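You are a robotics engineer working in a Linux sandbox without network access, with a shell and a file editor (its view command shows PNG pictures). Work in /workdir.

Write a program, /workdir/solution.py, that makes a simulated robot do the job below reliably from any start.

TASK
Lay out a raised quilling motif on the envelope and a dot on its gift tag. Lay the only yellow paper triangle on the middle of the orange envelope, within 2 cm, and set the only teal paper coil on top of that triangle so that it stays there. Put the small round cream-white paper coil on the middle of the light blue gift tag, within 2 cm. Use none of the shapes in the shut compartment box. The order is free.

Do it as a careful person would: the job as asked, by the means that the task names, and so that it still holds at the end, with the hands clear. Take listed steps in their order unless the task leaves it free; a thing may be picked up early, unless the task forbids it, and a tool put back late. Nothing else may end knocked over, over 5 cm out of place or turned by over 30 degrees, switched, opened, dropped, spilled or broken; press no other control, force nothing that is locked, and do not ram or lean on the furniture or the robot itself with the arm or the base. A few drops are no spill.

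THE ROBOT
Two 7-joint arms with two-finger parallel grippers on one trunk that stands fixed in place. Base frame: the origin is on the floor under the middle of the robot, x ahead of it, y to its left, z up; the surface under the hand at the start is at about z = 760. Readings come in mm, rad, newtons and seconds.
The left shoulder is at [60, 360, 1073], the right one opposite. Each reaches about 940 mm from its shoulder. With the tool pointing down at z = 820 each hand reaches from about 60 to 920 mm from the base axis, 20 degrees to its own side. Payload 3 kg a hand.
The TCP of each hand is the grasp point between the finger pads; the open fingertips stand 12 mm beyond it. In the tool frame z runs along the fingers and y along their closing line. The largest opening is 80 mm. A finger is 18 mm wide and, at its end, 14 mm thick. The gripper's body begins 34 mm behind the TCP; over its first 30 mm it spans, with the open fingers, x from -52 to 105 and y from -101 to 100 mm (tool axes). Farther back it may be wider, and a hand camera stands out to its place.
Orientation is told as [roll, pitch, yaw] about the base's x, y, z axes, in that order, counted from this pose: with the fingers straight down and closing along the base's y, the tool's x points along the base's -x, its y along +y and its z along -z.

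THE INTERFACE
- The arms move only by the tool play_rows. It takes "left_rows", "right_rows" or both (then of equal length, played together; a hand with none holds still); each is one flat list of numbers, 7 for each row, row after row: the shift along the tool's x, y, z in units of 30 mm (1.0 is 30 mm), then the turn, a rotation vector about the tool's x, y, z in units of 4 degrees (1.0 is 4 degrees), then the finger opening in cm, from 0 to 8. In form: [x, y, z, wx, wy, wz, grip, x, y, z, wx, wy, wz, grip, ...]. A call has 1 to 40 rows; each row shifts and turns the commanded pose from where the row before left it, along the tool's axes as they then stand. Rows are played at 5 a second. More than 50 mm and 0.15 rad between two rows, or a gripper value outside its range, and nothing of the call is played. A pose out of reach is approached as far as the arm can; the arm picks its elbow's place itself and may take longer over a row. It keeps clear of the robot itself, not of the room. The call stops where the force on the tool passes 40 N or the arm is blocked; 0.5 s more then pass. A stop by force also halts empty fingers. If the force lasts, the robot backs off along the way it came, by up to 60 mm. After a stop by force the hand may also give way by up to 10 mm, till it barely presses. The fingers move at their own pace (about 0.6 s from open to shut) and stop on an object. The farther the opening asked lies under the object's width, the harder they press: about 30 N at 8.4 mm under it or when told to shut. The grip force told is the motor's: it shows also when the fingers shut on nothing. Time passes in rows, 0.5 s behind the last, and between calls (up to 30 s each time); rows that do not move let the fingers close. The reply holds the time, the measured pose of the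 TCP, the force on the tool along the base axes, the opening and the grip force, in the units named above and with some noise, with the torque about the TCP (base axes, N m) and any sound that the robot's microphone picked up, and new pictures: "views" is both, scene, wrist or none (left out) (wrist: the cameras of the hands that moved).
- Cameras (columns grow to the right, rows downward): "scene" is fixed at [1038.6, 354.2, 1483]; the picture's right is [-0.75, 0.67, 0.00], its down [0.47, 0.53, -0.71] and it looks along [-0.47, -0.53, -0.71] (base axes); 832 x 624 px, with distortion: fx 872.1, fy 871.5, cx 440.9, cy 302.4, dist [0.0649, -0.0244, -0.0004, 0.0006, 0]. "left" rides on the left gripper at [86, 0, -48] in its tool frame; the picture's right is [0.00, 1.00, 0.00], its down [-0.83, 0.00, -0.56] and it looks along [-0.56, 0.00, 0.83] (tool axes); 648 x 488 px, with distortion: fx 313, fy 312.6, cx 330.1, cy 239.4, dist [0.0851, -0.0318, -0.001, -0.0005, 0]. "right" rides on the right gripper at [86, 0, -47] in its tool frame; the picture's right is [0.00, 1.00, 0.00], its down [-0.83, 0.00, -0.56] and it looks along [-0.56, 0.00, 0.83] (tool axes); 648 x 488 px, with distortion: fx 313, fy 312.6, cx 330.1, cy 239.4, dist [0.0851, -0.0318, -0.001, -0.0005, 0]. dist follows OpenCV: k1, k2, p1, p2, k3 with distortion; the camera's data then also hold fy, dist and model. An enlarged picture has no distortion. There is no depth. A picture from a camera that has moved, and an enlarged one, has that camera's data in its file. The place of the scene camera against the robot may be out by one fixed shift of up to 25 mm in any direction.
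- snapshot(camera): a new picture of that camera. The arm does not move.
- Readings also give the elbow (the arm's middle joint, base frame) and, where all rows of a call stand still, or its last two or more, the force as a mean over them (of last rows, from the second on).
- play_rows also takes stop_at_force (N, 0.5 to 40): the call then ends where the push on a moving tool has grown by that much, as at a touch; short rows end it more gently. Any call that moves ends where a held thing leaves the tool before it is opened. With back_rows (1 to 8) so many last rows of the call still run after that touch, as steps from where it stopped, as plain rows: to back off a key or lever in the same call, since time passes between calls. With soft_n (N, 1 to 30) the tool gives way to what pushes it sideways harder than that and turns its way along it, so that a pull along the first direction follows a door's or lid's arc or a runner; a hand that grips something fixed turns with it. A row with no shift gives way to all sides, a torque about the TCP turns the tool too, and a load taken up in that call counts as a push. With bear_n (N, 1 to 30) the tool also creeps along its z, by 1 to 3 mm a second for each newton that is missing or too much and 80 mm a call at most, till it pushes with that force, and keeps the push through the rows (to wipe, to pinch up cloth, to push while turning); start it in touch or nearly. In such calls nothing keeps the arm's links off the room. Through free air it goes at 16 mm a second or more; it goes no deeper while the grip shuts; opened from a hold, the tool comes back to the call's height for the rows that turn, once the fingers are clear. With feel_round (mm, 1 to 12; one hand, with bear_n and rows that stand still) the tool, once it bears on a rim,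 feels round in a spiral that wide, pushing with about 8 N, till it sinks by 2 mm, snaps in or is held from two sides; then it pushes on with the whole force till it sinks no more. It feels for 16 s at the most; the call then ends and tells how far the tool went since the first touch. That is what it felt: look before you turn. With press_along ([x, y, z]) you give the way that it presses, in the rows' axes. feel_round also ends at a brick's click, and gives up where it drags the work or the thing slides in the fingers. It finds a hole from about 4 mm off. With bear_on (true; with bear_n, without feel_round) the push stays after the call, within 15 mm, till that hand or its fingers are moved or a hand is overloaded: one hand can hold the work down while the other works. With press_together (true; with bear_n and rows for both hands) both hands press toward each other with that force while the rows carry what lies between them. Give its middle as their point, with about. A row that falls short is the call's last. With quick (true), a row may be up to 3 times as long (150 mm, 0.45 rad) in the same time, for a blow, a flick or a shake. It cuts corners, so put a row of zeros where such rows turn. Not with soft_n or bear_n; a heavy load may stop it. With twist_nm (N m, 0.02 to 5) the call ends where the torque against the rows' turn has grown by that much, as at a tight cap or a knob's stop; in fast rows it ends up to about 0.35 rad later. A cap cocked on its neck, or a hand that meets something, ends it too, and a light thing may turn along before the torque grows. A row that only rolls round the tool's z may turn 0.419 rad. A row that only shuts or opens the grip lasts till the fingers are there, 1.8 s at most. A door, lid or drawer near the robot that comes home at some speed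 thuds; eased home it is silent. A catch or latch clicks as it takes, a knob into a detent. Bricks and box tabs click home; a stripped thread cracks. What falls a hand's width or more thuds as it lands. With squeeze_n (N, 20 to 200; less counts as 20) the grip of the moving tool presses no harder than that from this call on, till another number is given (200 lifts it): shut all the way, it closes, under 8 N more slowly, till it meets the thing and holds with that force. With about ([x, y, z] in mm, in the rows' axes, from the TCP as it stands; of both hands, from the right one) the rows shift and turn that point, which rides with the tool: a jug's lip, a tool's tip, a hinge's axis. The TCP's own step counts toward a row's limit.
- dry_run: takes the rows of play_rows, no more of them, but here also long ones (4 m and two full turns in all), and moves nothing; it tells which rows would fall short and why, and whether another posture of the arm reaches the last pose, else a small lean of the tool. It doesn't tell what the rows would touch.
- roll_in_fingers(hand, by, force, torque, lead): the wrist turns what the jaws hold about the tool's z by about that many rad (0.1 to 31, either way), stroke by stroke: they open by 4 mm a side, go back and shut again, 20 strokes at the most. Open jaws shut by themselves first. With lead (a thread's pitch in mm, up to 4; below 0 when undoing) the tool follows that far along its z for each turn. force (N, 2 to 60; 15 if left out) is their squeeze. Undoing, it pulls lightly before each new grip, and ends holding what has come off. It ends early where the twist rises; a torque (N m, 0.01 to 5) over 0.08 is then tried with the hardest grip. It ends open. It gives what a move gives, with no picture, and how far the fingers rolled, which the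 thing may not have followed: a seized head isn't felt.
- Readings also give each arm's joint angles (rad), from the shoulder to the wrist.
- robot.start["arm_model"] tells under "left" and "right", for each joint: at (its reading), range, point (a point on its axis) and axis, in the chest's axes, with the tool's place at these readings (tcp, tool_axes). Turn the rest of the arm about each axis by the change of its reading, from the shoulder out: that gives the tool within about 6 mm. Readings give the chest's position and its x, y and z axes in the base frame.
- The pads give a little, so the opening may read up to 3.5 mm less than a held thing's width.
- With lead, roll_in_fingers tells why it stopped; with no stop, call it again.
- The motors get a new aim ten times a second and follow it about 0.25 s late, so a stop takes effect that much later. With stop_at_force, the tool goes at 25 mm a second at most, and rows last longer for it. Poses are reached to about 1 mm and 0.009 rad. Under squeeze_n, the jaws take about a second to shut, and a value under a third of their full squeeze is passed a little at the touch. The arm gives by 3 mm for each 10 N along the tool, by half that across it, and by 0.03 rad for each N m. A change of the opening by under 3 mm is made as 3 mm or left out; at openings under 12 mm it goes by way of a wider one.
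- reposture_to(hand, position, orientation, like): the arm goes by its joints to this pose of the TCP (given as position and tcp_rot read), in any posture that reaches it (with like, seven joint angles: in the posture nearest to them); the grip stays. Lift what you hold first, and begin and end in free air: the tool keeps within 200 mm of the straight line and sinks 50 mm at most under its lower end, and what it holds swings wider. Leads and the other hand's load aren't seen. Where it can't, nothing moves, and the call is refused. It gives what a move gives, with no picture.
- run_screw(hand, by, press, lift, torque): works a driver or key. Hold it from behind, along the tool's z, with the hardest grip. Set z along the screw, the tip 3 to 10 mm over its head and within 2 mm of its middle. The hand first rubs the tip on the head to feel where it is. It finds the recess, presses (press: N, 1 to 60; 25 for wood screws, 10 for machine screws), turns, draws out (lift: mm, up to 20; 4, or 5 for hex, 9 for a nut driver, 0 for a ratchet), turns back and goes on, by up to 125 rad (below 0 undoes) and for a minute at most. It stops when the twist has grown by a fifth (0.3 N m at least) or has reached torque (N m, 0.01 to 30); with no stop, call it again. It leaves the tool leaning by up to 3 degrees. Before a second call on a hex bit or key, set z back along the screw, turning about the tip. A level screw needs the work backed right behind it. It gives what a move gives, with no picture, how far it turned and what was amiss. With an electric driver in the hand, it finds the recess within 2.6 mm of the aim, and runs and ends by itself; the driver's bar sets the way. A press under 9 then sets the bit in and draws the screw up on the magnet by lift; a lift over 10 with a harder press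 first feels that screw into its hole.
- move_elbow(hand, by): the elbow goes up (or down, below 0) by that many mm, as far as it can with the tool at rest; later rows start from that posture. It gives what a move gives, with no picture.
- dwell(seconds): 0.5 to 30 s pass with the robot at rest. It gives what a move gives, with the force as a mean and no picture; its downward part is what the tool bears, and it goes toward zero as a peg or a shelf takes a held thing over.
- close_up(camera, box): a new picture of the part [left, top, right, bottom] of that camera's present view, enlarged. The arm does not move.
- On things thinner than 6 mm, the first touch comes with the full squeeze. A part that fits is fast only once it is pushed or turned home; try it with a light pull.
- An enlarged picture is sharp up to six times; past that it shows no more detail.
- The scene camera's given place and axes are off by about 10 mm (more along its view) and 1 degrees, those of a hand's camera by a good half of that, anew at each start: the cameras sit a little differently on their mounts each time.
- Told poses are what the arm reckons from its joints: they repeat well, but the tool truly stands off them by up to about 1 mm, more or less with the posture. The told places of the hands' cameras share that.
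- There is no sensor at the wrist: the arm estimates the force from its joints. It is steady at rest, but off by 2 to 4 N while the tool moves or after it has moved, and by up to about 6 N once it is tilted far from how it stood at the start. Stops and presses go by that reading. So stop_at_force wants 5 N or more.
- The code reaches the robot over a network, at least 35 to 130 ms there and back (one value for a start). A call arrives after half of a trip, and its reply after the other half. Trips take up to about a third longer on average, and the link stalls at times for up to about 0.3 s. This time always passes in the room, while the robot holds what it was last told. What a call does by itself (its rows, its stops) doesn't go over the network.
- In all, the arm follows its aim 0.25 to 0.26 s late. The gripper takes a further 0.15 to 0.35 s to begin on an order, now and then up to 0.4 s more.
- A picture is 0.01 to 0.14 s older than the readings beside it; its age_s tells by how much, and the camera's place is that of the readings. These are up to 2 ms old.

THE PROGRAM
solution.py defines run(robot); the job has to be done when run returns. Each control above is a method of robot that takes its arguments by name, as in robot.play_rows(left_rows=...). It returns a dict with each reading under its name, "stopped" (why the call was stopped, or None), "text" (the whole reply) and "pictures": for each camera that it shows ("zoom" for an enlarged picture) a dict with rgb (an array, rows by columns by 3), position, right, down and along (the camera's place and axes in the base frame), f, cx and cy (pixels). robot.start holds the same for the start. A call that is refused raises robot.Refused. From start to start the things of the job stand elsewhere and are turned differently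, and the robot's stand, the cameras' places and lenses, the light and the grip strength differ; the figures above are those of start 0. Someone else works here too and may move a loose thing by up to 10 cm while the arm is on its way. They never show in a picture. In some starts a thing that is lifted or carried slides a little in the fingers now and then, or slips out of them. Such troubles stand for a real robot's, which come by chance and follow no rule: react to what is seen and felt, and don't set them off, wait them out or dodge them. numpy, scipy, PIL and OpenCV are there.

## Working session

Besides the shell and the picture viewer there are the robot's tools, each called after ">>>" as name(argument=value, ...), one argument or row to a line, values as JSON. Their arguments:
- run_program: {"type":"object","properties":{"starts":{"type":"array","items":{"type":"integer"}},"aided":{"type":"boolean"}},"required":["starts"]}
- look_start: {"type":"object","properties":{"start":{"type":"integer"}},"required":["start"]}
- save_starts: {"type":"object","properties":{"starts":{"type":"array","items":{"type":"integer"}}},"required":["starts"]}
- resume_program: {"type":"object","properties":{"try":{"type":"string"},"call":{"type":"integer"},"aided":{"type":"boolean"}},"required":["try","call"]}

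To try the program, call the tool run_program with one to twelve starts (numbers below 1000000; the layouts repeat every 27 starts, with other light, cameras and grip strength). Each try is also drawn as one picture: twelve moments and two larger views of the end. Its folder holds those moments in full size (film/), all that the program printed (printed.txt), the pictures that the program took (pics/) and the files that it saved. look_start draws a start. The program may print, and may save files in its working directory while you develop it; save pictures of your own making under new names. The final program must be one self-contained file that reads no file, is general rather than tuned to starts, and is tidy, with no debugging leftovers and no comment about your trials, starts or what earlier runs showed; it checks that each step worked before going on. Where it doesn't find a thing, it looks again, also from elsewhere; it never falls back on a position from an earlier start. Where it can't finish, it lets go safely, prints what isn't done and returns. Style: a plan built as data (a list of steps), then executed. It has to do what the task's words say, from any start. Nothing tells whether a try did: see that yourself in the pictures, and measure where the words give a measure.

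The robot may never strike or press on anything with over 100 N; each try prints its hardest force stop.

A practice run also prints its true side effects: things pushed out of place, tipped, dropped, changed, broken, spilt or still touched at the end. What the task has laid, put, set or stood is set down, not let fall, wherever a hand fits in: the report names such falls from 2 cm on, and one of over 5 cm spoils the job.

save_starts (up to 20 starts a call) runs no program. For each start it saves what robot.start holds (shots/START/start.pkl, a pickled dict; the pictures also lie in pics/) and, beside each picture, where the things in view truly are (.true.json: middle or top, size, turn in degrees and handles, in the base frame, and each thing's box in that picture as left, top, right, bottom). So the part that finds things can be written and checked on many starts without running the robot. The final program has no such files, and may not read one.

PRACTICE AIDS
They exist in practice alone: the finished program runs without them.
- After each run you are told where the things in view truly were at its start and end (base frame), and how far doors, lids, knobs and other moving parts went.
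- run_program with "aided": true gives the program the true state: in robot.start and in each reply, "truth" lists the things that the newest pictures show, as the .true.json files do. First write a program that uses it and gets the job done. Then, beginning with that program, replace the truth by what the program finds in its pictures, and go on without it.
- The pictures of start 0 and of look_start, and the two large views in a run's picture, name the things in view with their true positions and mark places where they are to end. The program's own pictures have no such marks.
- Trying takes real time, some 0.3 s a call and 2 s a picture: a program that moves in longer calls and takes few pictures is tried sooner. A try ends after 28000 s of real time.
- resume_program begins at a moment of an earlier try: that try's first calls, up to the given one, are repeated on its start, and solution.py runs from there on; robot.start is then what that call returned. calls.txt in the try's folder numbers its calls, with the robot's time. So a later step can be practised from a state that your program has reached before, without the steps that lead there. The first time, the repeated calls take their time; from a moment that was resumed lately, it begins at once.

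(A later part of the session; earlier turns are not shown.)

>>> run_program(
  starts=[230,231,232,233,234,235,236],
)

```text
start 230: the program ran to its end; ended at 217 s after 123 calls; force stops 0; side effects: none; picture: runs/038_start230/film.png
truly, at the start (base frame, mm): quilled triangle middle [533.0, 102.0, 762.0], turned -79.0 degrees; gift envelope middle [750.0, -50.0, 760.0], turned -91.0 degrees; quilled coil middle [590.0, 6.0, 762.0], turned -41.0 degrees; quilled coil middle [510.0, -189.0, 762.0], turned -6.0 degrees; gift tag middle [763.0, -228.0, 760.0], turned -46.0 degrees; craft glue tip cap middle [720.0, -350.0, 767.0], turned -90.0 degrees; craft glue bottle middle [678.0, -115.0, 772.0], turned -20.0 degrees; orange envelope flap middle [749.0, -134.0, 760.0], turned to -0.0 degrees (shut 0.0, open 178.0); craft glue nozzle middle [693.0, -72.0, 772.0], turned -20.0 degrees; orange envelope end middle [749.0, -124.0, 761.0], turned to -0.6 degrees (shut 0.0, open 70.0); gift tag middle [790.0, -450.0, 760.0], turned -82.0 degrees; quilled triangle middle [721.0, 93.0, 762.0], turned -90.0 degrees; tweezer leg middle [714.0, 344.0, 765.0], turned to -0.0 degrees (shut 0.0, open 6.0); quilled triangle middle [850.0, -100.0, 763.0], turned -90.0 degrees; craft tweezers middle [720.0, 344.0, 765.0], turned -78.0 degrees; quilled triangle middle [803.0, -34.0, 762.0], turned -90.0 degrees
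truly, at the end (base frame, mm): quilled triangle middle [751.0, -51.0, 764.0], turned -25.0 degrees; gift envelope middle [750.0, -50.0, 760.0], turned -91.0 degrees; quilled coil middle [748.0, -50.0, 769.0], turned -42.0 degrees; quilled coil middle [764.0, -229.0, 763.0], turned -5.0 degrees; gift tag middle [763.0, -228.0, 760.0], turned -46.0 degrees; craft tweezers middle [720.0, 344.0, 765.0], turned -78.0 degrees; tweezer leg middle [714.0, 344.0, 765.0], turned to -0.0 degrees (shut 0.0, open 6.0); craft glue tip cap middle [720.0, -350.0, 767.0], turned -90.0 degrees; felt pen middle [726.0, 562.0, 765.0], turned -16.0 degrees; green envelope end middle [696.0, -629.0, 760.0], turned to 0.1 degrees (shut 0.0, open 70.0); gift tag middle [790.0, -450.0, 760.0], turned -82.0 degrees; pen cap middle [778.0, 547.0, 765.0], turned -16.0 degrees; gift envelope middle [770.0, -625.0, 760.0], turned 3.0 degrees; quilled triangle middle [825.0, 446.0, 766.0], turned -90.0 degrees
truly, parts that move: orange envelope flap turns from 0 (shut) to 178 (open) degrees: -0 at the start, -0 to -0 on the way, -0 at the end; orange envelope end turns from 0 (shut) to 70 (open) degrees: -0.6 at the start, -0.6 to 0.1 on the way, -0.6 at the end; tweezer leg turns from 0 (shut) to 6 (open) degrees: -0 at the start, -0 to -0 on the way, -0 at the end; green envelope end turns from 0 (shut) to 70 (open) degrees: 0.1 at the start, 0.1 to 0.1 on the way, 0.1 at the end; orange envelope end turns from 0 (shut) to 70 (open) degrees: -0.6 at the start, -1.1 to -0.5 on the way, -0.6 at the end; orange envelope end turns from 0 (shut) to 70 (open) degrees: 0.1 at the start, 0 to 0.1 on the way, 0.1 at the end; orange envelope end turns from 0 (shut) to 70 (open) degrees: -1.1 at the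 start, -1.1 to -0.6 on the way, -0.6 at the end
Done: the motif is on the envelope and the dot is on the tag.

start 231: the program ran to its end; ended at 256 s after 140 calls; force stops 0; side effects: none; picture: runs/038_start231/film.png
truly, at the start (base frame, mm): quilled triangle middle [613.0, 194.0, 762.0], turned -94.0 degrees; gift envelope middle [700.0, 50.0, 760.0], turned -91.0 degrees; quilled coil middle [596.0, 312.0, 762.0], turned -34.0 degrees; quilled coil middle [381.0, -163.0, 762.0], turned 29.0 degrees; gift tag middle [749.0, -110.0, 760.0], turned 38.0 degrees; craft glue tip cap middle [670.0, -250.0, 767.0], turned -90.0 degrees; quilled triangle middle [671.0, 193.0, 762.0], turned -90.0 degrees; tweezer leg middle [664.0, 444.0, 765.0], turned to -0.0 degrees (shut 0.0, open 6.0); craft tweezers middle [670.0, 444.0, 765.0], turned -78.0 degrees; craft glue bottle middle [628.0, -15.0, 772.0], turned -20.0 degrees; orange envelope flap middle [699.0, -34.0, 760.0], turned to -0.0 degrees (shut 0.0, open 178.0); gift tag middle [740.0, -350.0, 760.0], turned -82.0 degrees; orange envelope end middle [699.0, -24.0, 761.0], turned to -0.6 degrees (shut 0.0, open 70.0); orange envelope end middle [701.0, 124.0, 760.0], turned to 0.1 degrees (shut 0.0, open 70.0); craft glue nozzle middle [643.0, 28.0, 772.0], turned -20.0 degrees; quilled triangle middle [773.0, 417.0, 766.0], turned -90.0 degrees
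truly, at the end (base frame, mm): quilled triangle middle [701.0, 49.0, 764.0], turned -25.0 degrees; gift envelope middle [700.0, 50.0, 760.0], turned -91.0 degrees; quilled coil middle [700.0, 49.0, 769.0], turned -34.0 degrees; quilled coil middle [749.0, -109.0, 763.0], turned 27.0 degrees; gift tag middle [749.0, -110.0, 760.0], turned 38.0 degrees; green envelope end middle [646.0, -529.0, 760.0], turned to 0.1 degrees (shut 0.0, open 70.0); gift envelope middle [720.0, -525.0, 760.0], turned 3.0 degrees; craft glue tip cap middle [670.0, -250.0, 767.0], turned -90.0 degrees; gift tag middle [740.0, -350.0, 760.0], turned -82.0 degrees; quilled triangle middle [671.0, 193.0, 762.0], turned -90.0 degrees; green envelope end middle [794.0, -521.0, 761.0], turned to -0.6 degrees (shut 0.0, open 70.0)
truly, parts that move: tweezer leg turns from 0 (shut) to 6 (open) degrees: -0 at the start, -0 to -0 on the way, -0 at the end; orange envelope flap turns from 0 (shut) to 178 (open) degrees: -0 at the start, -0 to -0 on the way, -0 at the end; orange envelope end turns from 0 (shut) to 70 (open) degrees: -0.6 at the start, -1.1 to -0.5 on the way, -0.6 at the end; orange envelope end turns from 0 (shut) to 70 (open) degrees: 0.1 at the start, 0 to 0.1 on the way, 0.1 at the end; green envelope end turns from 0 (shut) to 70 (open) degrees: 0.1 at the start, 0.1 to 0.1 on the way, 0.1 at the end; orange envelope end turns from 0 (shut) to 70 (open) degrees: 0.1 at the start, -0.6 to 0.1 on the way, -0.6 at the end; green envelope end turns from 0 (shut) to 70 (open) degrees: 0.1 at the start, 0.1 to 0.1 on the way, 0.1 at the end; green envelope end turns from 0 (shut) to 70 (open) degrees: -0.6 at the start, -0.6 to -0.6 on the way, -0.6 at the end
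Done: the motif is on the envelope and the dot is on the tag.

start 232: the program ran to its end; ended at 355 s after 203 calls; force stops 0; side effects: none; picture: runs/038_start232/film.png
truly, at the start (base frame, mm): quilled triangle middle [498.0, 148.0, 762.0], turned -94.0 degrees; gift envelope middle [700.0, 0.0, 760.0], turned -91.0 degrees; quilled coil middle [569.0, 123.0, 762.0], turned 110.0 degrees; quilled coil middle [429.0, -175.0, 762.0], turned -93.0 degrees; gift tag middle [739.0, -207.0, 760.0], turned 55.0 degrees; quilled triangle middle [671.0, 143.0, 762.0], turned -90.0 degrees; craft glue tip cap middle [670.0, -300.0, 767.0], turned -90.0 degrees; craft glue nozzle middle [643.0, -22.0, 772.0], turned -20.0 degrees; orange envelope end middle [701.0, 74.0, 760.0], turned to 0.1 degrees (shut 0.0, open 70.0); gift tag middle [740.0, -400.0, 760.0], turned -82.0 degrees; craft glue bottle middle [628.0, -65.0, 772.0], turned -20.0 degrees; green envelope end middle [646.0, -579.0, 760.0], turned to 0.1 degrees (shut 0.0, open 70.0); quilled triangle middle [753.0, 16.0, 762.0], turned -90.0 degrees; quilled triangle middle [773.0, 46.0, 762.0], turned -90.0 degrees; orange envelope end middle [699.0, -74.0, 761.0], turned to -0.6 degrees (shut 0.0, open 70.0); gift envelope middle [720.0, -575.0, 760.0], turned 3.0 degrees
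truly, at the end (base frame, mm): quilled triangle middle [701.0, -1.0, 764.0], turned -25.0 degrees; gift envelope middle [700.0, 0.0, 760.0], turned -91.0 degrees; quilled coil middle [698.0, -1.0, 769.0], turned 111.0 degrees; quilled coil middle [739.0, -207.0, 763.0], turned -93.0 degrees; gift tag middle [739.0, -207.0, 760.0], turned 55.0 degrees; green envelope end middle [646.0, -579.0, 760.0], turned to 0.1 degrees (shut 0.0, open 70.0); craft glue tip cap middle [670.0, -300.0, 767.0], turned -90.0 degrees; gift tag middle [740.0, -400.0, 760.0], turned -82.0 degrees; gift envelope middle [720.0, -575.0, 760.0], turned 3.0 degrees; green envelope end middle [794.0, -571.0, 761.0], turned to -0.6 degrees (shut 0.0, open 70.0); compartment box middle [822.0, 445.0, 772.0], turned -90.0 degrees; quilled triangle middle [671.0, 143.0, 762.0], turned -90.0 degrees
truly, parts that move: orange envelope end turns from 0 (shut) to 70 (open) degrees: 0.1 at the start, 0 to 0.1 on the way, 0.1 at the end; green envelope end turns from 0 (shut) to 70 (open) degrees: 0.1 at the start, 0.1 to 0.1 on the way, 0.1 at the end; orange envelope end turns from 0 (shut) to 70 (open) degrees: -0.6 at the start, -1.1 to -0.5 on the way, -0.6 at the end; orange envelope flap turns from 0 (shut) to 178 (open) degrees: -0 at the start, -0 to -0 on the way, -0 at the end; tweezer leg turns from 0 (shut) to 6 (open) degrees: -0 at the start, -0 to -0 on the way, -0 at the end; green envelope end turns from 0 (shut) to 70 (open) degrees: 0.1 at the start, 0.1 to 0.1 on the way, 0.1 at the end; orange envelope end turns from 0 (shut) to 70 (open) degrees: 0.1 at the start, -0.6 to 0.1 on the way, -0.6 at the end; green envelope end turns from 0 (shut) to 70 (open) degrees: -0.6 at the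 start, -0.6 to -0.6 on the way, -0.6 at the end
Setback: the yellow triangle slipped out of the fingers.
Setback: the yellow triangle slipped out of the fingers.
Setback: the yellow triangle slipped out of the fingers.
Done: the motif is on the envelope and the dot is on the tag.

start 233: the program ran to its end; ended at 257 s after 148 calls; force stops 0; side effects: none; picture: runs/038_start233/film.png
truly, at the start (base frame, mm): quilled triangle middle [427.0, 109.0, 762.0], turned -28.0 degrees; gift envelope middle [700.0, 50.0, 760.0], turned -91.0 degrees; quilled coil middle [565.0, 74.0, 762.0], turned -15.0 degrees; quilled coil middle [494.0, -72.0, 762.0], turned 142.0 degrees; gift tag middle [649.0, -168.0, 760.0], turned -130.0 degrees; quilled triangle middle [671.0, 193.0, 762.0], turned -90.0 degrees; craft glue bottle middle [628.0, -15.0, 772.0], turned -20.0 degrees; craft glue tip cap middle [670.0, -250.0, 767.0], turned -90.0 degrees; tweezer leg middle [664.0, 444.0, 765.0], turned to -0.0 degrees (shut 0.0, open 6.0); craft tweezers middle [670.0, 444.0, 765.0], turned -78.0 degrees; orange envelope end middle [701.0, 124.0, 760.0], turned to 0.1 degrees (shut 0.0, open 70.0); quilled triangle middle [774.0, 417.0, 766.0], turned -90.0 degrees; craft glue nozzle middle [643.0, 28.0, 772.0], turned -20.0 degrees; orange envelope flap middle [699.0, -34.0, 760.0], turned to -0.0 degrees (shut 0.0, open 178.0); orange envelope end middle [699.0, -24.0, 761.0], turned to -0.6 degrees (shut 0.0, open 70.0); quilled triangle middle [775.0, 444.0, 766.0], turned -90.0 degrees
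truly, at the end (base frame, mm): quilled triangle middle [701.0, 48.0, 764.0], turned -23.0 degrees; gift envelope middle [700.0, 50.0, 760.0], turned -91.0 degrees; quilled coil middle [700.0, 48.0, 769.0], turned -15.0 degrees; quilled coil middle [649.0, -168.0, 763.0], turned 140.0 degrees; gift tag middle [649.0, -168.0, 760.0], turned -130.0 degrees; tweezer leg middle [664.0, 444.0, 765.0], turned to -0.0 degrees (shut 0.0, open 6.0); green envelope end middle [646.0, -529.0, 760.0], turned to 0.1 degrees (shut 0.0, open 70.0); craft tweezers middle [670.0, 444.0, 765.0], turned -78.0 degrees; gift envelope middle [720.0, -525.0, 760.0], turned 3.0 degrees; craft glue tip cap middle [670.0, -250.0, 767.0], turned -90.0 degrees; felt pen middle [676.0, 662.0, 765.0], turned -16.0 degrees; gift tag middle [740.0, -350.0, 760.0], turned -82.0 degrees; quilled triangle middle [775.0, 444.0, 766.0], turned -90.0 degrees; quilled triangle middle [775.0, 481.0, 766.0], turned -90.0 degrees; quilled triangle middle [774.0, 417.0, 766.0], turned -90.0 degrees; quilled triangle middle [778.0, 508.0, 766.0], turned -90.0 degrees
truly, parts that move: tweezer leg turns from 0 (shut) to 6 (open) degrees: -0 at the start, -0 to -0 on the way, -0 at the end; orange envelope end turns from 0 (shut) to 70 (open) degrees: 0.1 at the start, 0 to 0.1 on the way, 0.1 at the end; orange envelope flap turns from 0 (shut) to 178 (open) degrees: -0 at the start, -0 to -0 on the way, -0 at the end; orange envelope end turns from 0 (shut) to 70 (open) degrees: -0.6 at the start, -1.1 to -0.6 on the way, -1.1 at the end; green envelope end turns from 0 (shut) to 70 (open) degrees: 0.1 at the start, 0.1 to 0.1 on the way, 0.1 at the end; orange envelope end turns from 0 (shut) to 70 (open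) degrees: 0.1 at the start, -0.6 to 0.1 on the way, -0.6 at the end; green envelope end turns from 0 (shut) to 70 (open) degrees: 0.1 at the start, 0.1 to 0.1 on the way, 0.1 at the end; green envelope end turns from 0 (shut) to 70 (open) degrees: -0.6 at the start, -0.6 to -0.6 on the way, -0.6 at the end
Done: the motif is on the envelope and the dot is on the tag.

start 234: the program ran to its end; ended at 277 s after 150 calls; force stops 1, the hardest at 40 N; side effects: none; picture: runs/038_start234/film.png
truly, at the start (base frame, mm): quilled triangle middle [530.0, 158.0, 762.0], turned -90.0 degrees; gift envelope middle [650.0, 0.0, 760.0], turned -91.0 degrees; quilled coil middle [568.0, 175.0, 762.0], turned -81.0 degrees; quilled coil middle [452.0, -117.0, 762.0], turned 132.0 degrees; gift tag middle [637.0, -177.0, 760.0], turned -59.0 degrees; craft glue tip cap middle [620.0, -300.0, 767.0], turned -90.0 degrees; quilled triangle middle [621.0, 143.0, 762.0], turned -90.0 degrees; orange envelope end middle [651.0, 74.0, 760.0], turned to 0.1 degrees (shut 0.0, open 70.0); gift tag middle [690.0, -400.0, 760.0], turned -82.0 degrees; craft glue bottle middle [578.0, -65.0, 772.0], turned -20.0 degrees; orange envelope flap middle [649.0, -84.0, 760.0], turned to -0.0 degrees (shut 0.0, open 178.0); tweezer leg middle [614.0, 394.0, 765.0], turned to -0.0 degrees (shut 0.0, open 6.0); quilled triangle middle [723.0, 46.0, 762.0], turned -90.0 degrees; orange envelope end middle [649.0, -74.0, 761.0], turned to -0.6 degrees (shut 0.0, open 70.0); craft glue nozzle middle [593.0, -22.0, 772.0], turned -20.0 degrees; craft tweezers middle [620.0, 394.0, 765.0], turned -78.0 degrees
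truly, at the end (base frame, mm): quilled triangle middle [652.0, -1.0, 764.0], turned -24.0 degrees; gift envelope middle [650.0, 0.0, 760.0], turned -91.0 degrees; quilled coil middle [651.0, -1.0, 769.0], turned -81.0 degrees; quilled coil middle [637.0, -176.0, 763.0], turned 132.0 degrees; gift tag middle [637.0, -177.0, 760.0], turned -59.0 degrees; green envelope end middle [596.0, -579.0, 760.0], turned to 0.1 degrees (shut 0.0, open 70.0); craft glue tip cap middle [620.0, -300.0, 767.0], turned -90.0 degrees; gift tag middle [690.0, -400.0, 760.0], turned -82.0 degrees; gift envelope middle [670.0, -575.0, 760.0], turned 3.0 degrees; green envelope end middle [744.0, -571.0, 761.0], turned to -0.6 degrees (shut 0.0, open 70.0); quilled triangle middle [621.0, 143.0, 762.0], turned -90.0 degrees
truly, parts that move: orange envelope end turns from 0 (shut) to 70 (open) degrees: 0.1 at the start, 0 to 0.1 on the way, 0.1 at the end; orange envelope flap turns from 0 (shut) to 178 (open) degrees: -0 at the start, -0 to -0 on the way, -0 at the end; tweezer leg turns from 0 (shut) to 6 (open) degrees: -0 at the start, -0 to -0 on the way, -0 at the end; orange envelope end turns from 0 (shut) to 70 (open) degrees: -0.6 at the start, -1.1 to -0.5 on the way, -0.6 at the end; orange envelope end turns from 0 (shut) to 70 (open) degrees: 0.1 at the start, -0.6 to 0.1 on the way, -0.6 at the end; green envelope end turns from 0 (shut) to 70 (open) degrees: 0.1 at the start, 0.1 to 0.1 on the way, 0.1 at the end; green envelope end turns from 0 (shut) to 70 (open) degrees: 0.1 at the start, 0.1 to 0.1 on the way, 0.1 at the end; green envelope end turns from 0 (shut) to 70 (open) degrees: -0.6 at the start, -0.6 to -0.6 on the way, -0.6 at the end
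Done: the motif is on the envelope and the dot is on the tag.

start 235: the program ran to its end; ended at 259 s after 144 calls; force stops 0; side effects: none; picture: runs/038_start235/film.png
truly, at the start (base frame, mm): quilled triangle middle [520.0, 106.0, 762.0], turned 33.0 degrees; gift envelope middle [650.0, -50.0, 760.0], turned -91.0 degrees; quilled coil middle [552.0, 68.0, 762.0], turned -91.0 degrees; quilled coil middle [488.0, -121.0, 762.0], turned -114.0 degrees; gift tag middle [621.0, -428.0, 760.0], turned -84.0 degrees; quilled triangle middle [621.0, 93.0, 762.0], turned -90.0 degrees; craft glue nozzle middle [593.0, -72.0, 772.0], turned -20.0 degrees; orange envelope end middle [651.0, 24.0, 760.0], turned to 0.1 degrees (shut 0.0, open 70.0); craft glue bottle middle [578.0, -115.0, 772.0], turned -20.0 degrees; craft glue tip cap middle [620.0, -350.0, 767.0], turned -90.0 degrees; quilled triangle middle [703.0, -34.0, 762.0], turned -90.0 degrees; orange envelope end middle [649.0, -124.0, 761.0], turned to -0.6 degrees (shut 0.0, open 70.0); quilled triangle middle [723.0, -4.0, 762.0], turned -90.0 degrees; orange envelope flap middle [649.0, -134.0, 760.0], turned to -0.0 degrees (shut 0.0, open 178.0); quilled triangle middle [744.0, -22.0, 762.0], turned -90.0 degrees; gift tag middle [690.0, -450.0, 760.0], turned -82.0 degrees
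truly, at the end (base frame, mm): quilled triangle middle [652.0, -52.0, 764.0], turned -22.0 degrees; gift envelope middle [650.0, -50.0, 760.0], turned -91.0 degrees; quilled coil middle [650.0, -51.0, 769.0], turned -91.0 degrees; quilled coil middle [621.0, -429.0, 763.0], turned -114.0 degrees; gift tag middle [621.0, -428.0, 760.0], turned -84.0 degrees; craft glue tip cap middle [620.0, -350.0, 767.0], turned -90.0 degrees; green envelope end middle [596.0, -629.0, 760.0], turned to 0.1 degrees (shut 0.0, open 70.0); gift tag middle [690.0, -450.0, 760.0], turned -82.0 degrees; gift envelope middle [670.0, -625.0, 760.0], turned 3.0 degrees; compartment box lid middle [768.0, 395.0, 783.0], turned to -0.0 degrees (shut 0.0, open 115.0); compartment box middle [772.0, 395.0, 772.0], turned -90.0 degrees; green envelope end middle [744.0, -621.0, 761.0], turned to -0.6 degrees (shut 0.0, open 70.0); craft glue bottle middle [578.0, -115.0, 772.0], turned -20.0 degrees; orange envelope flap middle [649.0, -134.0, 760.0], turned to -0.0 degrees (shut 0.0, open 178.0)
truly, parts that move: orange envelope end turns from 0 (shut) to 70 (open) degrees: 0.1 at the start, 0 to 0.1 on the way, 0.1 at the end; orange envelope end turns from 0 (shut) to 70 (open) degrees: -0.6 at the start, -1.1 to -0.5 on the way, -0.6 at the end; orange envelope flap turns from 0 (shut) to 178 (open) degrees: -0 at the start, -0 to -0 on the way, -0 at the end; green envelope end turns from 0 (shut) to 70 (open) degrees: 0.1 at the start, 0.1 to 0.1 on the way, 0.1 at the end; green envelope end turns from 0 (shut) to 70 (open) degrees: 0.1 at the start, 0.1 to 0.1 on the way, 0.1 at the end; tweezer leg turns from 0 (shut) to 6 (open) degrees: -0 at the start, -0 to -0 on the way, -0 at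 the end; orange envelope end turns from 0 (shut) to 70 (open) degrees: 0.1 at the start, -0.6 to 0.1 on the way, -0.6 at the end; green envelope end turns from 0 (shut) to 70 (open) degrees: -0.6 at the start, -0.6 to -0.6 on the way, -0.6 at the end
Done: the motif is on the envelope and the dot is on the tag.

start 236: the program ran to its end; ended at 319 s after 185 calls; force stops 0; side effects: none; picture: runs/038_start236/film.png
truly, at the start (base frame, mm): quilled triangle middle [452.0, 71.0, 762.0], turned 105.0 degrees; gift envelope middle [700.0, 0.0, 760.0], turned -91.0 degrees; quilled coil middle [547.0, 82.0, 762.0], turned -112.0 degrees; quilled coil middle [477.0, -113.0, 762.0], turned -130.0 degrees; gift tag middle [623.0, -180.0, 760.0], turned 68.0 degrees; quilled triangle middle [671.0, 143.0, 762.0], turned -90.0 degrees; tweezer leg middle [664.0, 394.0, 765.0], turned to -0.0 degrees (shut 0.0, open 6.0); orange envelope end middle [701.0, 74.0, 760.0], turned to 0.1 degrees (shut 0.0, open 70.0); craft tweezers middle [670.0, 394.0, 765.0], turned -78.0 degrees; quilled triangle middle [773.0, 367.0, 766.0], turned -90.0 degrees; craft glue nozzle middle [643.0, -22.0, 772.0], turned -20.0 degrees; quilled triangle middle [775.0, 394.0, 766.0], turned -90.0 degrees; quilled triangle middle [798.0, 365.0, 766.0], turned -90.0 degrees; craft glue bottle middle [628.0, -65.0, 772.0], turned -20.0 degrees; quilled triangle middle [773.0, 46.0, 762.0], turned -90.0 degrees; quilled triangle middle [753.0, 16.0, 762.0], turned -90.0 degrees
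truly, at the end (base frame, mm): quilled triangle middle [699.0, -1.0, 764.0], turned 157.0 degrees; gift envelope middle [700.0, 0.0, 760.0], turned -91.0 degrees; quilled coil middle [700.0, -2.0, 769.0], turned -115.0 degrees; quilled coil middle [623.0, -181.0, 763.0], turned -131.0 degrees; gift tag middle [623.0, -180.0, 760.0], turned 68.0 degrees; tweezer leg middle [664.0, 394.0, 765.0], turned to -0.0 degrees (shut 0.0, open 6.0); craft tweezers middle [670.0, 394.0, 765.0], turned -78.0 degrees; green envelope end middle [646.0, -579.0, 760.0], turned to 0.1 degrees (shut 0.0, open 70.0); craft glue tip cap middle [670.0, -300.0, 767.0], turned -90.0 degrees; felt pen middle [676.0, 613.0, 765.0], turned -16.0 degrees; gift tag middle [740.0, -400.0, 760.0], turned -82.0 degrees; gift envelope middle [720.0, -575.0, 760.0], turned 3.0 degrees; pen cap middle [728.0, 598.0, 765.0], turned -16.0 degrees; quilled triangle middle [775.0, 431.0, 766.0], turned -90.0 degrees; quilled triangle middle [777.0, 458.0, 766.0], turned -90.0 degrees; quilled triangle middle [775.0, 394.0, 766.0], turned -90.0 degrees
truly, parts that move: tweezer leg turns from 0 (shut) to 6 (open) degrees: -0 at the start, -0 to -0 on the way, -0 at the end; orange envelope end turns from 0 (shut) to 70 (open) degrees: 0.1 at the start, -0.6 to 0.1 on the way, -0.6 at the end; green envelope end turns from 0 (shut) to 70 (open) degrees: 0.1 at the start, 0.1 to 0.1 on the way, 0.1 at the end; green envelope end turns from 0 (shut) to 70 (open) degrees: -0.6 at the start, -0.6 to -0.6 on the way, -0.6 at the end; green envelope end turns from 0 (shut) to 70 (open) degrees: 0.1 at the start, 0.1 to 0.1 on the way, 0.1 at the end; orange envelope flap turns from 0 (shut) to 178 (open) degrees: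 -0 at the start, -0 to -0 on the way, -0 at the end; orange envelope end turns from 0 (shut) to 70 (open) degrees: -0.6 at the start, -0.6 to -0.6 on the way, -0.6 at the end; orange envelope end turns from 0 (shut) to 70 (open) degrees: 0.1 at the start, 0 to 0.1 on the way, 0.1 at the end
Setback: the teal coil slipped out of the fingers.
Setback: the teal coil is no longer where it was.
Done: the motif is on the envelope and the dot is on the tag.
```

```bash
cd /workdir/runs/038_start234 && grep -v -E "play_rows$|snapshot$|close_up$" calls.txt | head; cat calls.txt | awk '{printf "%s:%s:%s ", $1,$2,substr($4,1,2)}'; echo; ls film pics | grep -v json | tr '\n' ' '; echo; cd ../038_start232; cat calls.txt | awk '{printf "%s:%s:%s ", $1,$2,substr($4,1,2)}'; echo;  ls film pics | grep -v json | tr '\n' ' '; cat /workdir/dev/shim.py
```

```text
1:2.7:pl 2:5.0:pl 3:5.1:sn 4:7.7:pl 5:7.8:sn 6:10.8:pl 7:13.6:pl 8:13.7:sn 9:16.3:pl 10:16.3:sn 11:29.0:pl 12:29.1:cl 13:30.8:pl 14:30.9:cl 15:34.0:pl 16:34.0:cl 17:37.2:pl 18:37.2:cl 19:40.3:pl 20:40.4:cl 21:43.5:pl 22:43.6:cl 23:45.5:pl 24:45.6:cl 25:48.4:pl 26:48.5:sn 27:51.4:pl 28:51.5:sn 29:54.4:pl 30:54.5:sn 31:59.3:pl 32:60.7:pl 33:60.8:cl 34:63.1:pl 35:67.1:pl 36:68.3:pl 37:71.5:pl 38:72.8:pl 39:75.2:pl 40:77.6:pl 41:78.8:pl 42:83.1:pl 43:84.3:pl 44:85.9:pl 45:87.9:pl 46:89.2:pl 47:89.3:cl 48:91.4:pl 49:91.5:sn 50:94.9:pl 51:98.3:pl 52:98.4:cl 53:99.9:pl 54:100.0:cl 55:103.0:pl 56:103.1:cl 57:106.0:pl 58:106.1:sn 59:108.5:pl 60:108.6:cl 61:110.2:pl 62:110.2:cl 63:113.2:pl 64:113.3:cl 65:116.4:pl 66:116.4:cl 67:119.5:pl 68:119.5:cl 69:122.6:pl 70:122.6:cl 71:124.4:pl 72:124.5:cl 73:127.7:pl 74:127.7:sn 75:129.9:pl 76:130.0:sn 77:132.7:pl 78:132.7:sn 79:137.0:pl 80:140.4:pl 81:140.5:cl 82:142.8:pl 83:147.6:pl 84:148.8:pl 85:150.9:pl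 86:152.3:pl 87:155.8:pl 88:159.8:pl 89:161.0:pl 90:165.3:pl 91:166.4:pl 92:168.0:pl 93:169.8:pl 94:171.2:pl 95:171.3:cl 96:173.2:pl 97:173.3:sn 98:175.9:pl 99:175.9:cl 100:178.6:pl 101:178.6:cl 102:181.4:pl 103:181.4:sn 104:183.9:pl 105:184.0:sn 106:186.1:pl 107:187.4:pl 108:187.5:cl 109:189.8:pl 110:194.2:pl 111:195.4:pl 112:198.0:pl 113:199.4:pl 114:201.0:pl 115:203.8:pl 116:204.9:pl 117:205.0:cl 118:205.2:cl 119:207.5:pl 120:211.1:pl 121:211.2:cl 122:212.4:pl 123:214.2:pl 124:216.0:pl 125:217.7:pl 126:222.3:pl 127:223.5:pl 128:228.1:pl 129:228.2:cl 130:233.2:pl 131:237.8:pl 132:237.9:cl 133:242.7:pl 134:243.8:pl 135:247.4:pl 136:247.5:cl 137:249.7:pl 138:249.7:sn 139:253.1:pl 140:257.7:pl 141:257.8:cl 142:259.7:pl 143:259.8:sn 144:261.8:pl 145:261.9:cl 146:266.8:pl 147:267.9:pl 148:272.5:pl 149:272.6:cl 150:277.3:pl 
film: 00_0s.png 01_16s.png 02_40s.png 03_59s.png 04_79s.png 05_95s.png 06_113s.png 07_137s.png 08_165s.png 09_198s.png 10_238s.png 11_277s.png  pics: 000_left.png 000_right.png 000_scene.png 004_left.png 006_left.png 010_right.png 013_right.png 016_zoom.png 018_zoom.png 020_zoom.png 023_zoom.png 026_zoom.png 028_zoom.png 031_zoom.png 033_right.png 036_right.png 038_right.png 042_zoom.png 060_zoom.png 063_right.png 067_zoom.png 069_zoom.png 072_zoom.png 075_left.png 077_zoom.png 079_zoom.png 082_zoom.png 084_zoom.png 087_zoom.png 089_zoom.png 091_zoom.png 094_left.png 096_left.png 098_left.png 102_zoom.png 119_zoom.png 121_left.png 124_zoom.png 126_zoom.png 128_left.png 130_left.png 134_zoom.png 144_zoom.png 145_zoom.png 149_zoom.png 158_zoom.png 162_zoom.png 166_zoom.png 168_right.png 172_zoom.png 174_left.png 176_zoom.png 181_zoom.png 
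1:2.1:pl 2:4.3:pl 3:4.4:sn 4:7.1:pl 5:7.2:sn 6:10.3:pl 7:13.2:pl 8:13.3:sn 9:15.9:pl 10:16.1:sn 11:29.7:pl 12:29.8:cl 13:31.7:pl 14:31.8:cl 15:35.0:pl 16:35.1:cl 17:38.2:pl 18:38.3:cl 19:41.6:pl 20:41.8:cl 21:45.0:pl 22:45.1:cl 23:47.0:pl 24:47.1:cl 25:50.5:pl 26:50.6:sn 27:54.1:pl 28:54.2:sn 29:57.6:pl 30:57.7:sn 31:63.3:pl 32:64.7:pl 33:64.9:cl 34:67.3:pl 35:72.3:pl 36:73.6:pl 37:77.0:pl 38:78.5:pl 39:81.7:pl 40:84.9:pl 41:86.2:pl 42:87.4:pl 43:91.6:pl 44:92.8:pl 45:94.7:pl 46:96.7:pl 47:98.1:pl 48:98.3:cl 49:100.5:pl 50:101.7:pl 51:101.8:sn 52:105.7:pl 53:109.1:pl 54:109.3:cl 55:110.8:pl 56:111.0:cl 57:114.1:pl 58:114.2:cl 59:117.4:pl 60:117.5:cl 61:120.6:pl 62:120.7:cl 63:123.8:pl 64:124.0:cl 65:125.8:pl 66:125.9:cl 67:128.9:pl 68:129.0:sn 69:131.6:pl 70:131.8:sn 71:134.3:pl 72:134.4:sn 73:138.4:pl 74:141.8:pl 75:141.9:cl 76:144.3:pl 77:149.2:pl 78:150.4:pl 79:152.8:pl 80:154.2:pl 81:157.1:pl 82:158.5:pl 83:160.3:pl 84:162.0:pl 85:163.4:pl 86:163.5:cl 87:166.2:pl 88:166.3:sn 89:168.6:pl 90:168.7:sn 91:171.2:pl 92:171.3:sn 93:172.9:pl 94:175.0:pl 95:175.1:cl 96:177.5:pl 97:182.6:pl 98:183.8:pl 99:186.2:pl 100:188.5:pl 101:190.3:pl 102:191.8:pl 103:193.7:pl 104:195.1:pl 105:195.2:cl 106:197.6:pl 107:197.8:sn 108:199.7:pl 109:199.8:sn 110:202.3:pl 111:202.5:sn 112:204.0:pl 113:205.4:pl 114:205.6:cl 115:207.9:pl 116:212.7:pl 117:213.9:pl 118:216.2:pl 119:217.6:pl 120:219.2:pl 121:220.7:pl 122:222.5:pl 123:224.2:pl 124:225.6:pl 125:225.7:cl 126:227.6:pl 127:227.8:sn 128:230.1:pl 129:230.2:cl 130:232.4:pl 131:232.6:sn 132:234.7:pl 133:234.9:sn 134:237.2:pl 135:237.3:sn 136:238.9:pl 137:240.3:pl 138:240.6:cl 139:242.9:pl 140:248.1:pl 141:249.3:pl 142:251.3:pl 143:252.8:pl 144:254.8:pl 145:256.8:pl 146:258.1:pl 147:262.4:pl 148:263.6:pl 149:265.8:pl 150:267.7:pl 151:269.1:pl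 152:269.2:cl 153:271.3:pl 154:271.4:sn 155:273.9:pl 156:274.1:cl 157:276.7:pl 158:276.8:cl 159:279.7:pl 160:279.8:sn 161:282.3:pl 162:282.4:sn 163:284.1:pl 164:285.5:pl 165:285.7:cl 166:288.1:pl 167:292.9:pl 168:294.1:pl 169:297.3:pl 170:298.8:pl 171:301.0:pl 172:303.2:pl 173:304.5:pl 174:304.6:cl 175:304.9:cl 176:307.2:pl 177:310.9:pl 178:311.1:cl 179:312.4:pl 180:314.2:pl 181:316.1:pl 182:317.8:pl 183:317.9:cl 184:319.5:pl 185:319.6:cl 186:324.6:pl 187:325.9:pl 188:329.9:pl 189:330.0:cl 190:332.2:pl 191:332.4:sn 192:336.1:pl 193:341.0:pl 194:342.2:pl 195:342.4:cl 196:344.4:pl 197:344.5:sn 198:346.5:pl 199:346.6:cl 200:348.2:pl 201:348.3:cl 202:353.2:pl 203:354.5:pl 
film: 00_0s.png 01_30s.png 02_54s.png 03_78s.png 04_97s.png 05_117s.png 06_150s.png 07_178s.png 08_213s.png 09_251s.png 10_314s.png 11_355s.png  pics: 000_left.png 000_right.png 000_scene.png 003_left.png 006_left.png 010_right.png 012_right.png 015_zoom.png 017_zoom.png 020_zoom.png 022_zoom.png 025_zoom.png 027_zoom.png 030_zoom.png 032_right.png 035_right.png 037_right.png 041_zoom.png 061_zoom.png 064_right.png 069_zoom.png 071_zoom.png 073_zoom.png 076_zoom.png 078_zoom.png 081_zoom.png 083_zoom.png 085_left.png 088_left.png 090_left.png 094_zoom.png 107_zoom.png 109_left.png 112_left.png 114_left.png 117_zoom.png 129_zoom.png 131_left.png 134_left.png 136_left.png 139_zoom.png 152_zoom.png 154_left.png 156_zoom.png 158_left.png 160_left.png 163_left.png 166_zoom.png 182_zoom.png 184_left.png 186_zoom.png 188_zoom.png 190_left.png 193_left.png 196_zoom.png 206_zoom.png 207_zoom.png 210_zoom.png 216_zoom.png 218_zoom.png 222_zoom.png 225_right.png 229_zoom.png 231_left.png 233_zoom.png 235_zoom.png 

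# ---- dev shim
import functools, traceback
_LOG = open('log.txt', 'w'); _T = {'T': None}; _N = ['tri', 'env', 'teal', 'cream', 'tag']
np.set_printoptions(precision=1, suppress=True, linewidth=200)
def _log(*a): print(*a, file=_LOG, flush=True)
def _s(v):
    if isinstance(v, Thing): return v.name
    if isinstance(v, Hand): return v.side
    if isinstance(v, Sighting): return f'S({v.xy},{v.floor})'
    if isinstance(v, View): return 'view'
    if isinstance(v, Step): return v.piece.name
    if isinstance(v, Job) or callable(v): return ''
    if isinstance(v, (tuple, list)): return '[' + ' '.join(_s(x) for x in v) + ']'
    if isinstance(v, float): return f'{v:.2f}'
    return str(v)
class _Robot:
    def __init__(s, r): s.r = r; s.start = r.start; s.Refused = r.Refused; s.n = 0; s.pics = 0; s.note(r.start)
    def note(s, o):
        T = o.get('truth')
        if T:
            for n, a, b in zip(_N, _T['T'] or T, T):
                if _T['T'] is None: _log('   truth', n, b['centre'], b['yaw'])
                elif np.linalg.norm(np.subtract(a['centre'], b['centre'])) > 1.5 or abs(a['tilt'] - b['tilt']) > 3:
                    _log('      *', n, a['centre'], '->', b['centre'], 'yaw', b['yaw'], 'tilt', b['tilt'])
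            _T['T'] = T[:5]
    def __getattr__(s, name):
        def call(**k):
            o = getattr(s.r, name)(**k); s.n += 1
            side = k.get('camera') or ('left' if 'left_rows' in k else 'right')
            if 'camera' in k: _log(f'    #{s.n} {name} {side}')
            else: _log(f'    #{s.n} {side}', np.array(o[side + '_position']), 'yaw %.2f' % o[side + '_tcp_rot'][2], 'w', o[side + '_gripper_width'], o[side + '_gripper_force'], 'F', np.array(o[side + '_ft_force']), str(o['stopped'] or '')[:75].replace('the force on the tool','F'), 't', o['t'])
            s.note(o); return o
        return call
def _wrap(f):
    @functools.wraps(f)
    def g(*a, **k):
        try: r = f(*a, **k)
        except Exception as e:
            _log(f.__name__, _s(a), 'RAISED', repr(e)); raise
        _log(f.__name__, _s(a), '=>', _s(r)); return r
    return g
_fr, _cr, _K = free_room, choose_route, {'n': 0}
def free_room(view, centre, half, known):
    room = _fr(view, centre, half, known); _K[id(room)] = (view, centre, half); return room
def choose_route(room, reachable, start, end):
    legs = _cr(room, reachable, start, end); view, centre, half = _K[id(room)]
    flat = Map(view, centre, half, 1.5, 763.); r = room(flat.xy.reshape(-1, 2)).reshape(flat.xy.shape[:2])
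    im = np.clip(flat.rgb * 120 / np.median(flat.rgb), 0, 255).astype(np.uint8)[:, :, ::-1].copy()
    cv2.drawContours(im, cv2.findContours((r == 0).astype(np.uint8), cv2.RETR_LIST, cv2.CHAIN_APPROX_NONE)[0], -1, (0, 0, 255), 1)
    a = start
    for b, free in legs:
        cv2.line(im, tuple(map(int, flat.cells(a)[::-1])), tuple(map(int, flat.cells(b)[::-1])), (0, 255, 0) if free else (255, 0, 0), 1); a = b
    _K['n'] += 1; cv2.imwrite(f"route{_K['n']}.png", cv2.resize(im, (260, 260), interpolation=cv2.INTER_AREA))
    _log('route', start, [(np.round(g).tolist(), bool(f)) for g, f in legs]); return legs
for _n in ('examine', 'measure', 'choose_grip', 'fit_mount', 'rough_places'): globals()[_n] = _wrap(globals()[_n])
for _n in ('locate', 'pick', 'held_place', 'fault', 'carry_out'): setattr(Job, _n, _wrap(getattr(Job, _n)))
_run = run
def run(robot):
    r = _Robot(robot)
    try: _run(r)
    finally: print('calls', r.n); _LOG.flush()
```

View /workdir/runs/038_start234/film.png

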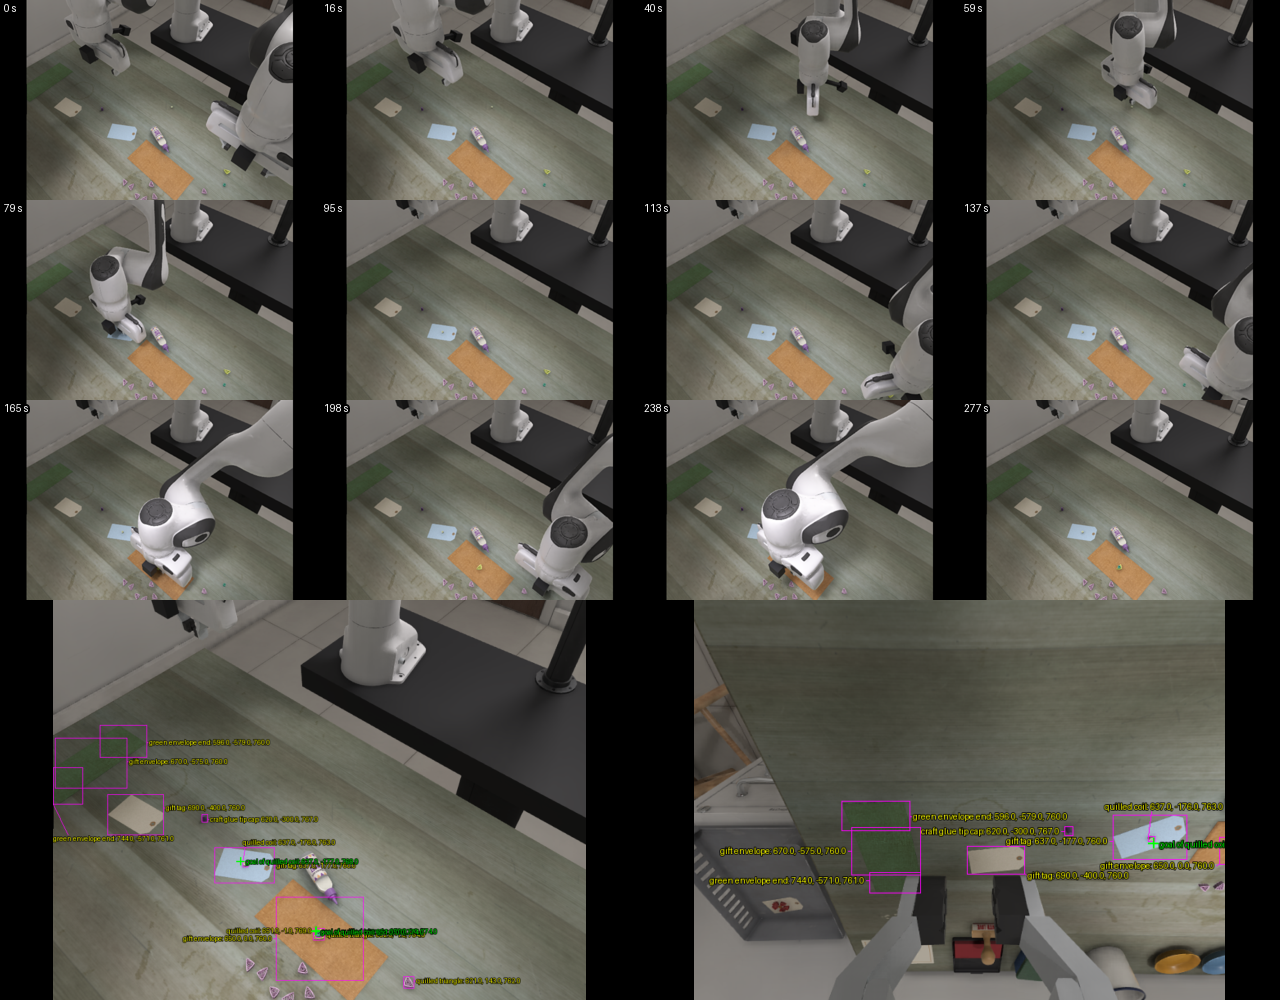

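```bash
cd /workdir && cp dev/main.py dev/good_038.py && cat dev/main.py dev/shim.py > solution.py
```

```text
(no output)
```

>>> run_program(
  starts=[234,232],
  aided=true,
)

```text
start 234: the program ran to its end; ended at 245 s after 138 calls; force stops 0; side effects: none; picture: runs/039_start234/film.png
truly, at the start (base frame, mm): quilled triangle middle [530.0, 158.0, 762.0], turned -90.0 degrees; gift envelope middle [650.0, 0.0, 760.0], turned -91.0 degrees; quilled coil middle [568.0, 175.0, 762.0], turned -81.0 degrees; quilled coil middle [452.0, -117.0, 762.0], turned 132.0 degrees; gift tag middle [637.0, -177.0, 760.0], turned -59.0 degrees; craft glue tip cap middle [620.0, -300.0, 767.0], turned -90.0 degrees; quilled triangle middle [621.0, 143.0, 762.0], turned -90.0 degrees; orange envelope end middle [651.0, 74.0, 760.0], turned to 0.1 degrees (shut 0.0, open 70.0); gift tag middle [690.0, -400.0, 760.0], turned -82.0 degrees; craft glue bottle middle [578.0, -65.0, 772.0], turned -20.0 degrees; orange envelope flap middle [649.0, -84.0, 760.0], turned to -0.0 degrees (shut 0.0, open 178.0); tweezer leg middle [614.0, 394.0, 765.0], turned to -0.0 degrees (shut 0.0, open 6.0); quilled triangle middle [723.0, 46.0, 762.0], turned -90.0 degrees; orange envelope end middle [649.0, -74.0, 761.0], turned to -0.6 degrees (shut 0.0, open 70.0); craft glue nozzle middle [593.0, -22.0, 772.0], turned -20.0 degrees; craft tweezers middle [620.0, 394.0, 765.0], turned -78.0 degrees
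truly, at the end (base frame, mm): quilled triangle middle [653.0, 0.0, 764.0], turned -23.0 degrees; gift envelope middle [650.0, 0.0, 760.0], turned -91.0 degrees; quilled coil middle [650.0, -1.0, 769.0], turned -80.0 degrees; quilled coil middle [636.0, -177.0, 763.0], turned 132.0 degrees; gift tag middle [637.0, -177.0, 760.0], turned -59.0 degrees; green envelope end middle [596.0, -579.0, 760.0], turned to 0.1 degrees (shut 0.0, open 70.0); craft glue tip cap middle [620.0, -300.0, 767.0], turned -90.0 degrees; gift tag middle [690.0, -400.0, 760.0], turned -82.0 degrees; gift envelope middle [670.0, -575.0, 760.0], turned 3.0 degrees; green envelope end middle [744.0, -571.0, 761.0], turned to -0.6 degrees (shut 0.0, open 70.0); quilled triangle middle [621.0, 143.0, 762.0], turned -90.0 degrees
truly, parts that move: orange envelope end turns from 0 (shut) to 70 (open) degrees: 0.1 at the start, 0 to 0.1 on the way, 0.1 at the end; orange envelope flap turns from 0 (shut) to 178 (open) degrees: -0 at the start, -0 to -0 on the way, -0 at the end; tweezer leg turns from 0 (shut) to 6 (open) degrees: -0 at the start, -0 to -0 on the way, -0 at the end; orange envelope end turns from 0 (shut) to 70 (open) degrees: -0.6 at the start, -1.1 to -0.5 on the way, -0.6 at the end; orange envelope end turns from 0 (shut) to 70 (open) degrees: 0.1 at the start, -0.6 to 0.1 on the way, -0.6 at the end; green envelope end turns from 0 (shut) to 70 (open) degrees: 0.1 at the start, 0.1 to 0.1 on the way, 0.1 at the end; green envelope end turns from 0 (shut) to 70 (open) degrees: 0.1 at the start, 0.1 to 0.1 on the way, 0.1 at the end; green envelope end turns from 0 (shut) to 70 (open) degrees: -0.6 at the start, -0.6 to -0.6 on the way, -0.6 at the end
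Done: the motif is on the envelope and the dot is on the tag.
calls 138

start 232: the program ran to its end; ended at 357 s after 187 calls; force stops 0; side effects: none; picture: runs/039_start232/film.png
truly, at the start (base frame, mm): quilled triangle middle [498.0, 148.0, 762.0], turned -94.0 degrees; gift envelope middle [700.0, 0.0, 760.0], turned -91.0 degrees; quilled coil middle [569.0, 123.0, 762.0], turned 110.0 degrees; quilled coil middle [429.0, -175.0, 762.0], turned -93.0 degrees; gift tag middle [739.0, -207.0, 760.0], turned 55.0 degrees; quilled triangle middle [671.0, 143.0, 762.0], turned -90.0 degrees; craft glue tip cap middle [670.0, -300.0, 767.0], turned -90.0 degrees; craft glue nozzle middle [643.0, -22.0, 772.0], turned -20.0 degrees; orange envelope end middle [701.0, 74.0, 760.0], turned to 0.1 degrees (shut 0.0, open 70.0); gift tag middle [740.0, -400.0, 760.0], turned -82.0 degrees; craft glue bottle middle [628.0, -65.0, 772.0], turned -20.0 degrees; green envelope end middle [646.0, -579.0, 760.0], turned to 0.1 degrees (shut 0.0, open 70.0); quilled triangle middle [753.0, 16.0, 762.0], turned -90.0 degrees; quilled triangle middle [773.0, 46.0, 762.0], turned -90.0 degrees; orange envelope end middle [699.0, -74.0, 761.0], turned to -0.6 degrees (shut 0.0, open 70.0); gift envelope middle [720.0, -575.0, 760.0], turned 3.0 degrees
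truly, at the end (base frame, mm): quilled triangle middle [701.0, -3.0, 764.0], turned -23.0 degrees; gift envelope middle [700.0, 0.0, 760.0], turned -91.0 degrees; quilled coil middle [700.0, -2.0, 769.0], turned 111.0 degrees; quilled coil middle [739.0, -208.0, 763.0], turned -90.0 degrees; gift tag middle [739.0, -207.0, 760.0], turned 55.0 degrees; green envelope end middle [646.0, -579.0, 760.0], turned to 0.1 degrees (shut 0.0, open 70.0); craft glue tip cap middle [670.0, -300.0, 767.0], turned -90.0 degrees; gift tag middle [740.0, -400.0, 760.0], turned -82.0 degrees; gift envelope middle [720.0, -575.0, 760.0], turned 3.0 degrees; compartment box lid middle [818.0, 445.0, 783.0], turned to -0.0 degrees (shut 0.0, open 115.0); green envelope end middle [794.0, -571.0, 761.0], turned to -0.6 degrees (shut 0.0, open 70.0); compartment box middle [822.0, 445.0, 772.0], turned -90.0 degrees; quilled triangle middle [671.0, 143.0, 762.0], turned -90.0 degrees
truly, parts that move: orange envelope end turns from 0 (shut) to 70 (open) degrees: 0.1 at the start, 0 to 0.1 on the way, 0.1 at the end; green envelope end turns from 0 (shut) to 70 (open) degrees: 0.1 at the start, 0.1 to 0.1 on the way, 0.1 at the end; orange envelope end turns from 0 (shut) to 70 (open) degrees: -0.6 at the start, -0.7 to -0.6 on the way, -0.7 at the end; orange envelope flap turns from 0 (shut) to 178 (open) degrees: -0 at the start, -0 to -0 on the way, -0 at the end; tweezer leg turns from 0 (shut) to 6 (open) degrees: -0 at the start, -0 to -0 on the way, -0 at the end; green envelope end turns from 0 (shut) to 70 (open) degrees: 0.1 at the start, 0.1 to 0.1 on the way, 0.1 at the end; orange envelope end turns from 0 (shut) to 70 (open) degrees: 0.1 at the start, -0.6 to 0.1 on the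 way, -0.6 at the end; green envelope end turns from 0 (shut) to 70 (open) degrees: -0.6 at the start, -0.6 to -0.6 on the way, -0.6 at the end
Setback: the yellow triangle slipped out of the fingers.
Setback: the yellow triangle slipped out of the fingers.
Done: the motif is on the envelope and the dot is on the tag.
calls 187
```

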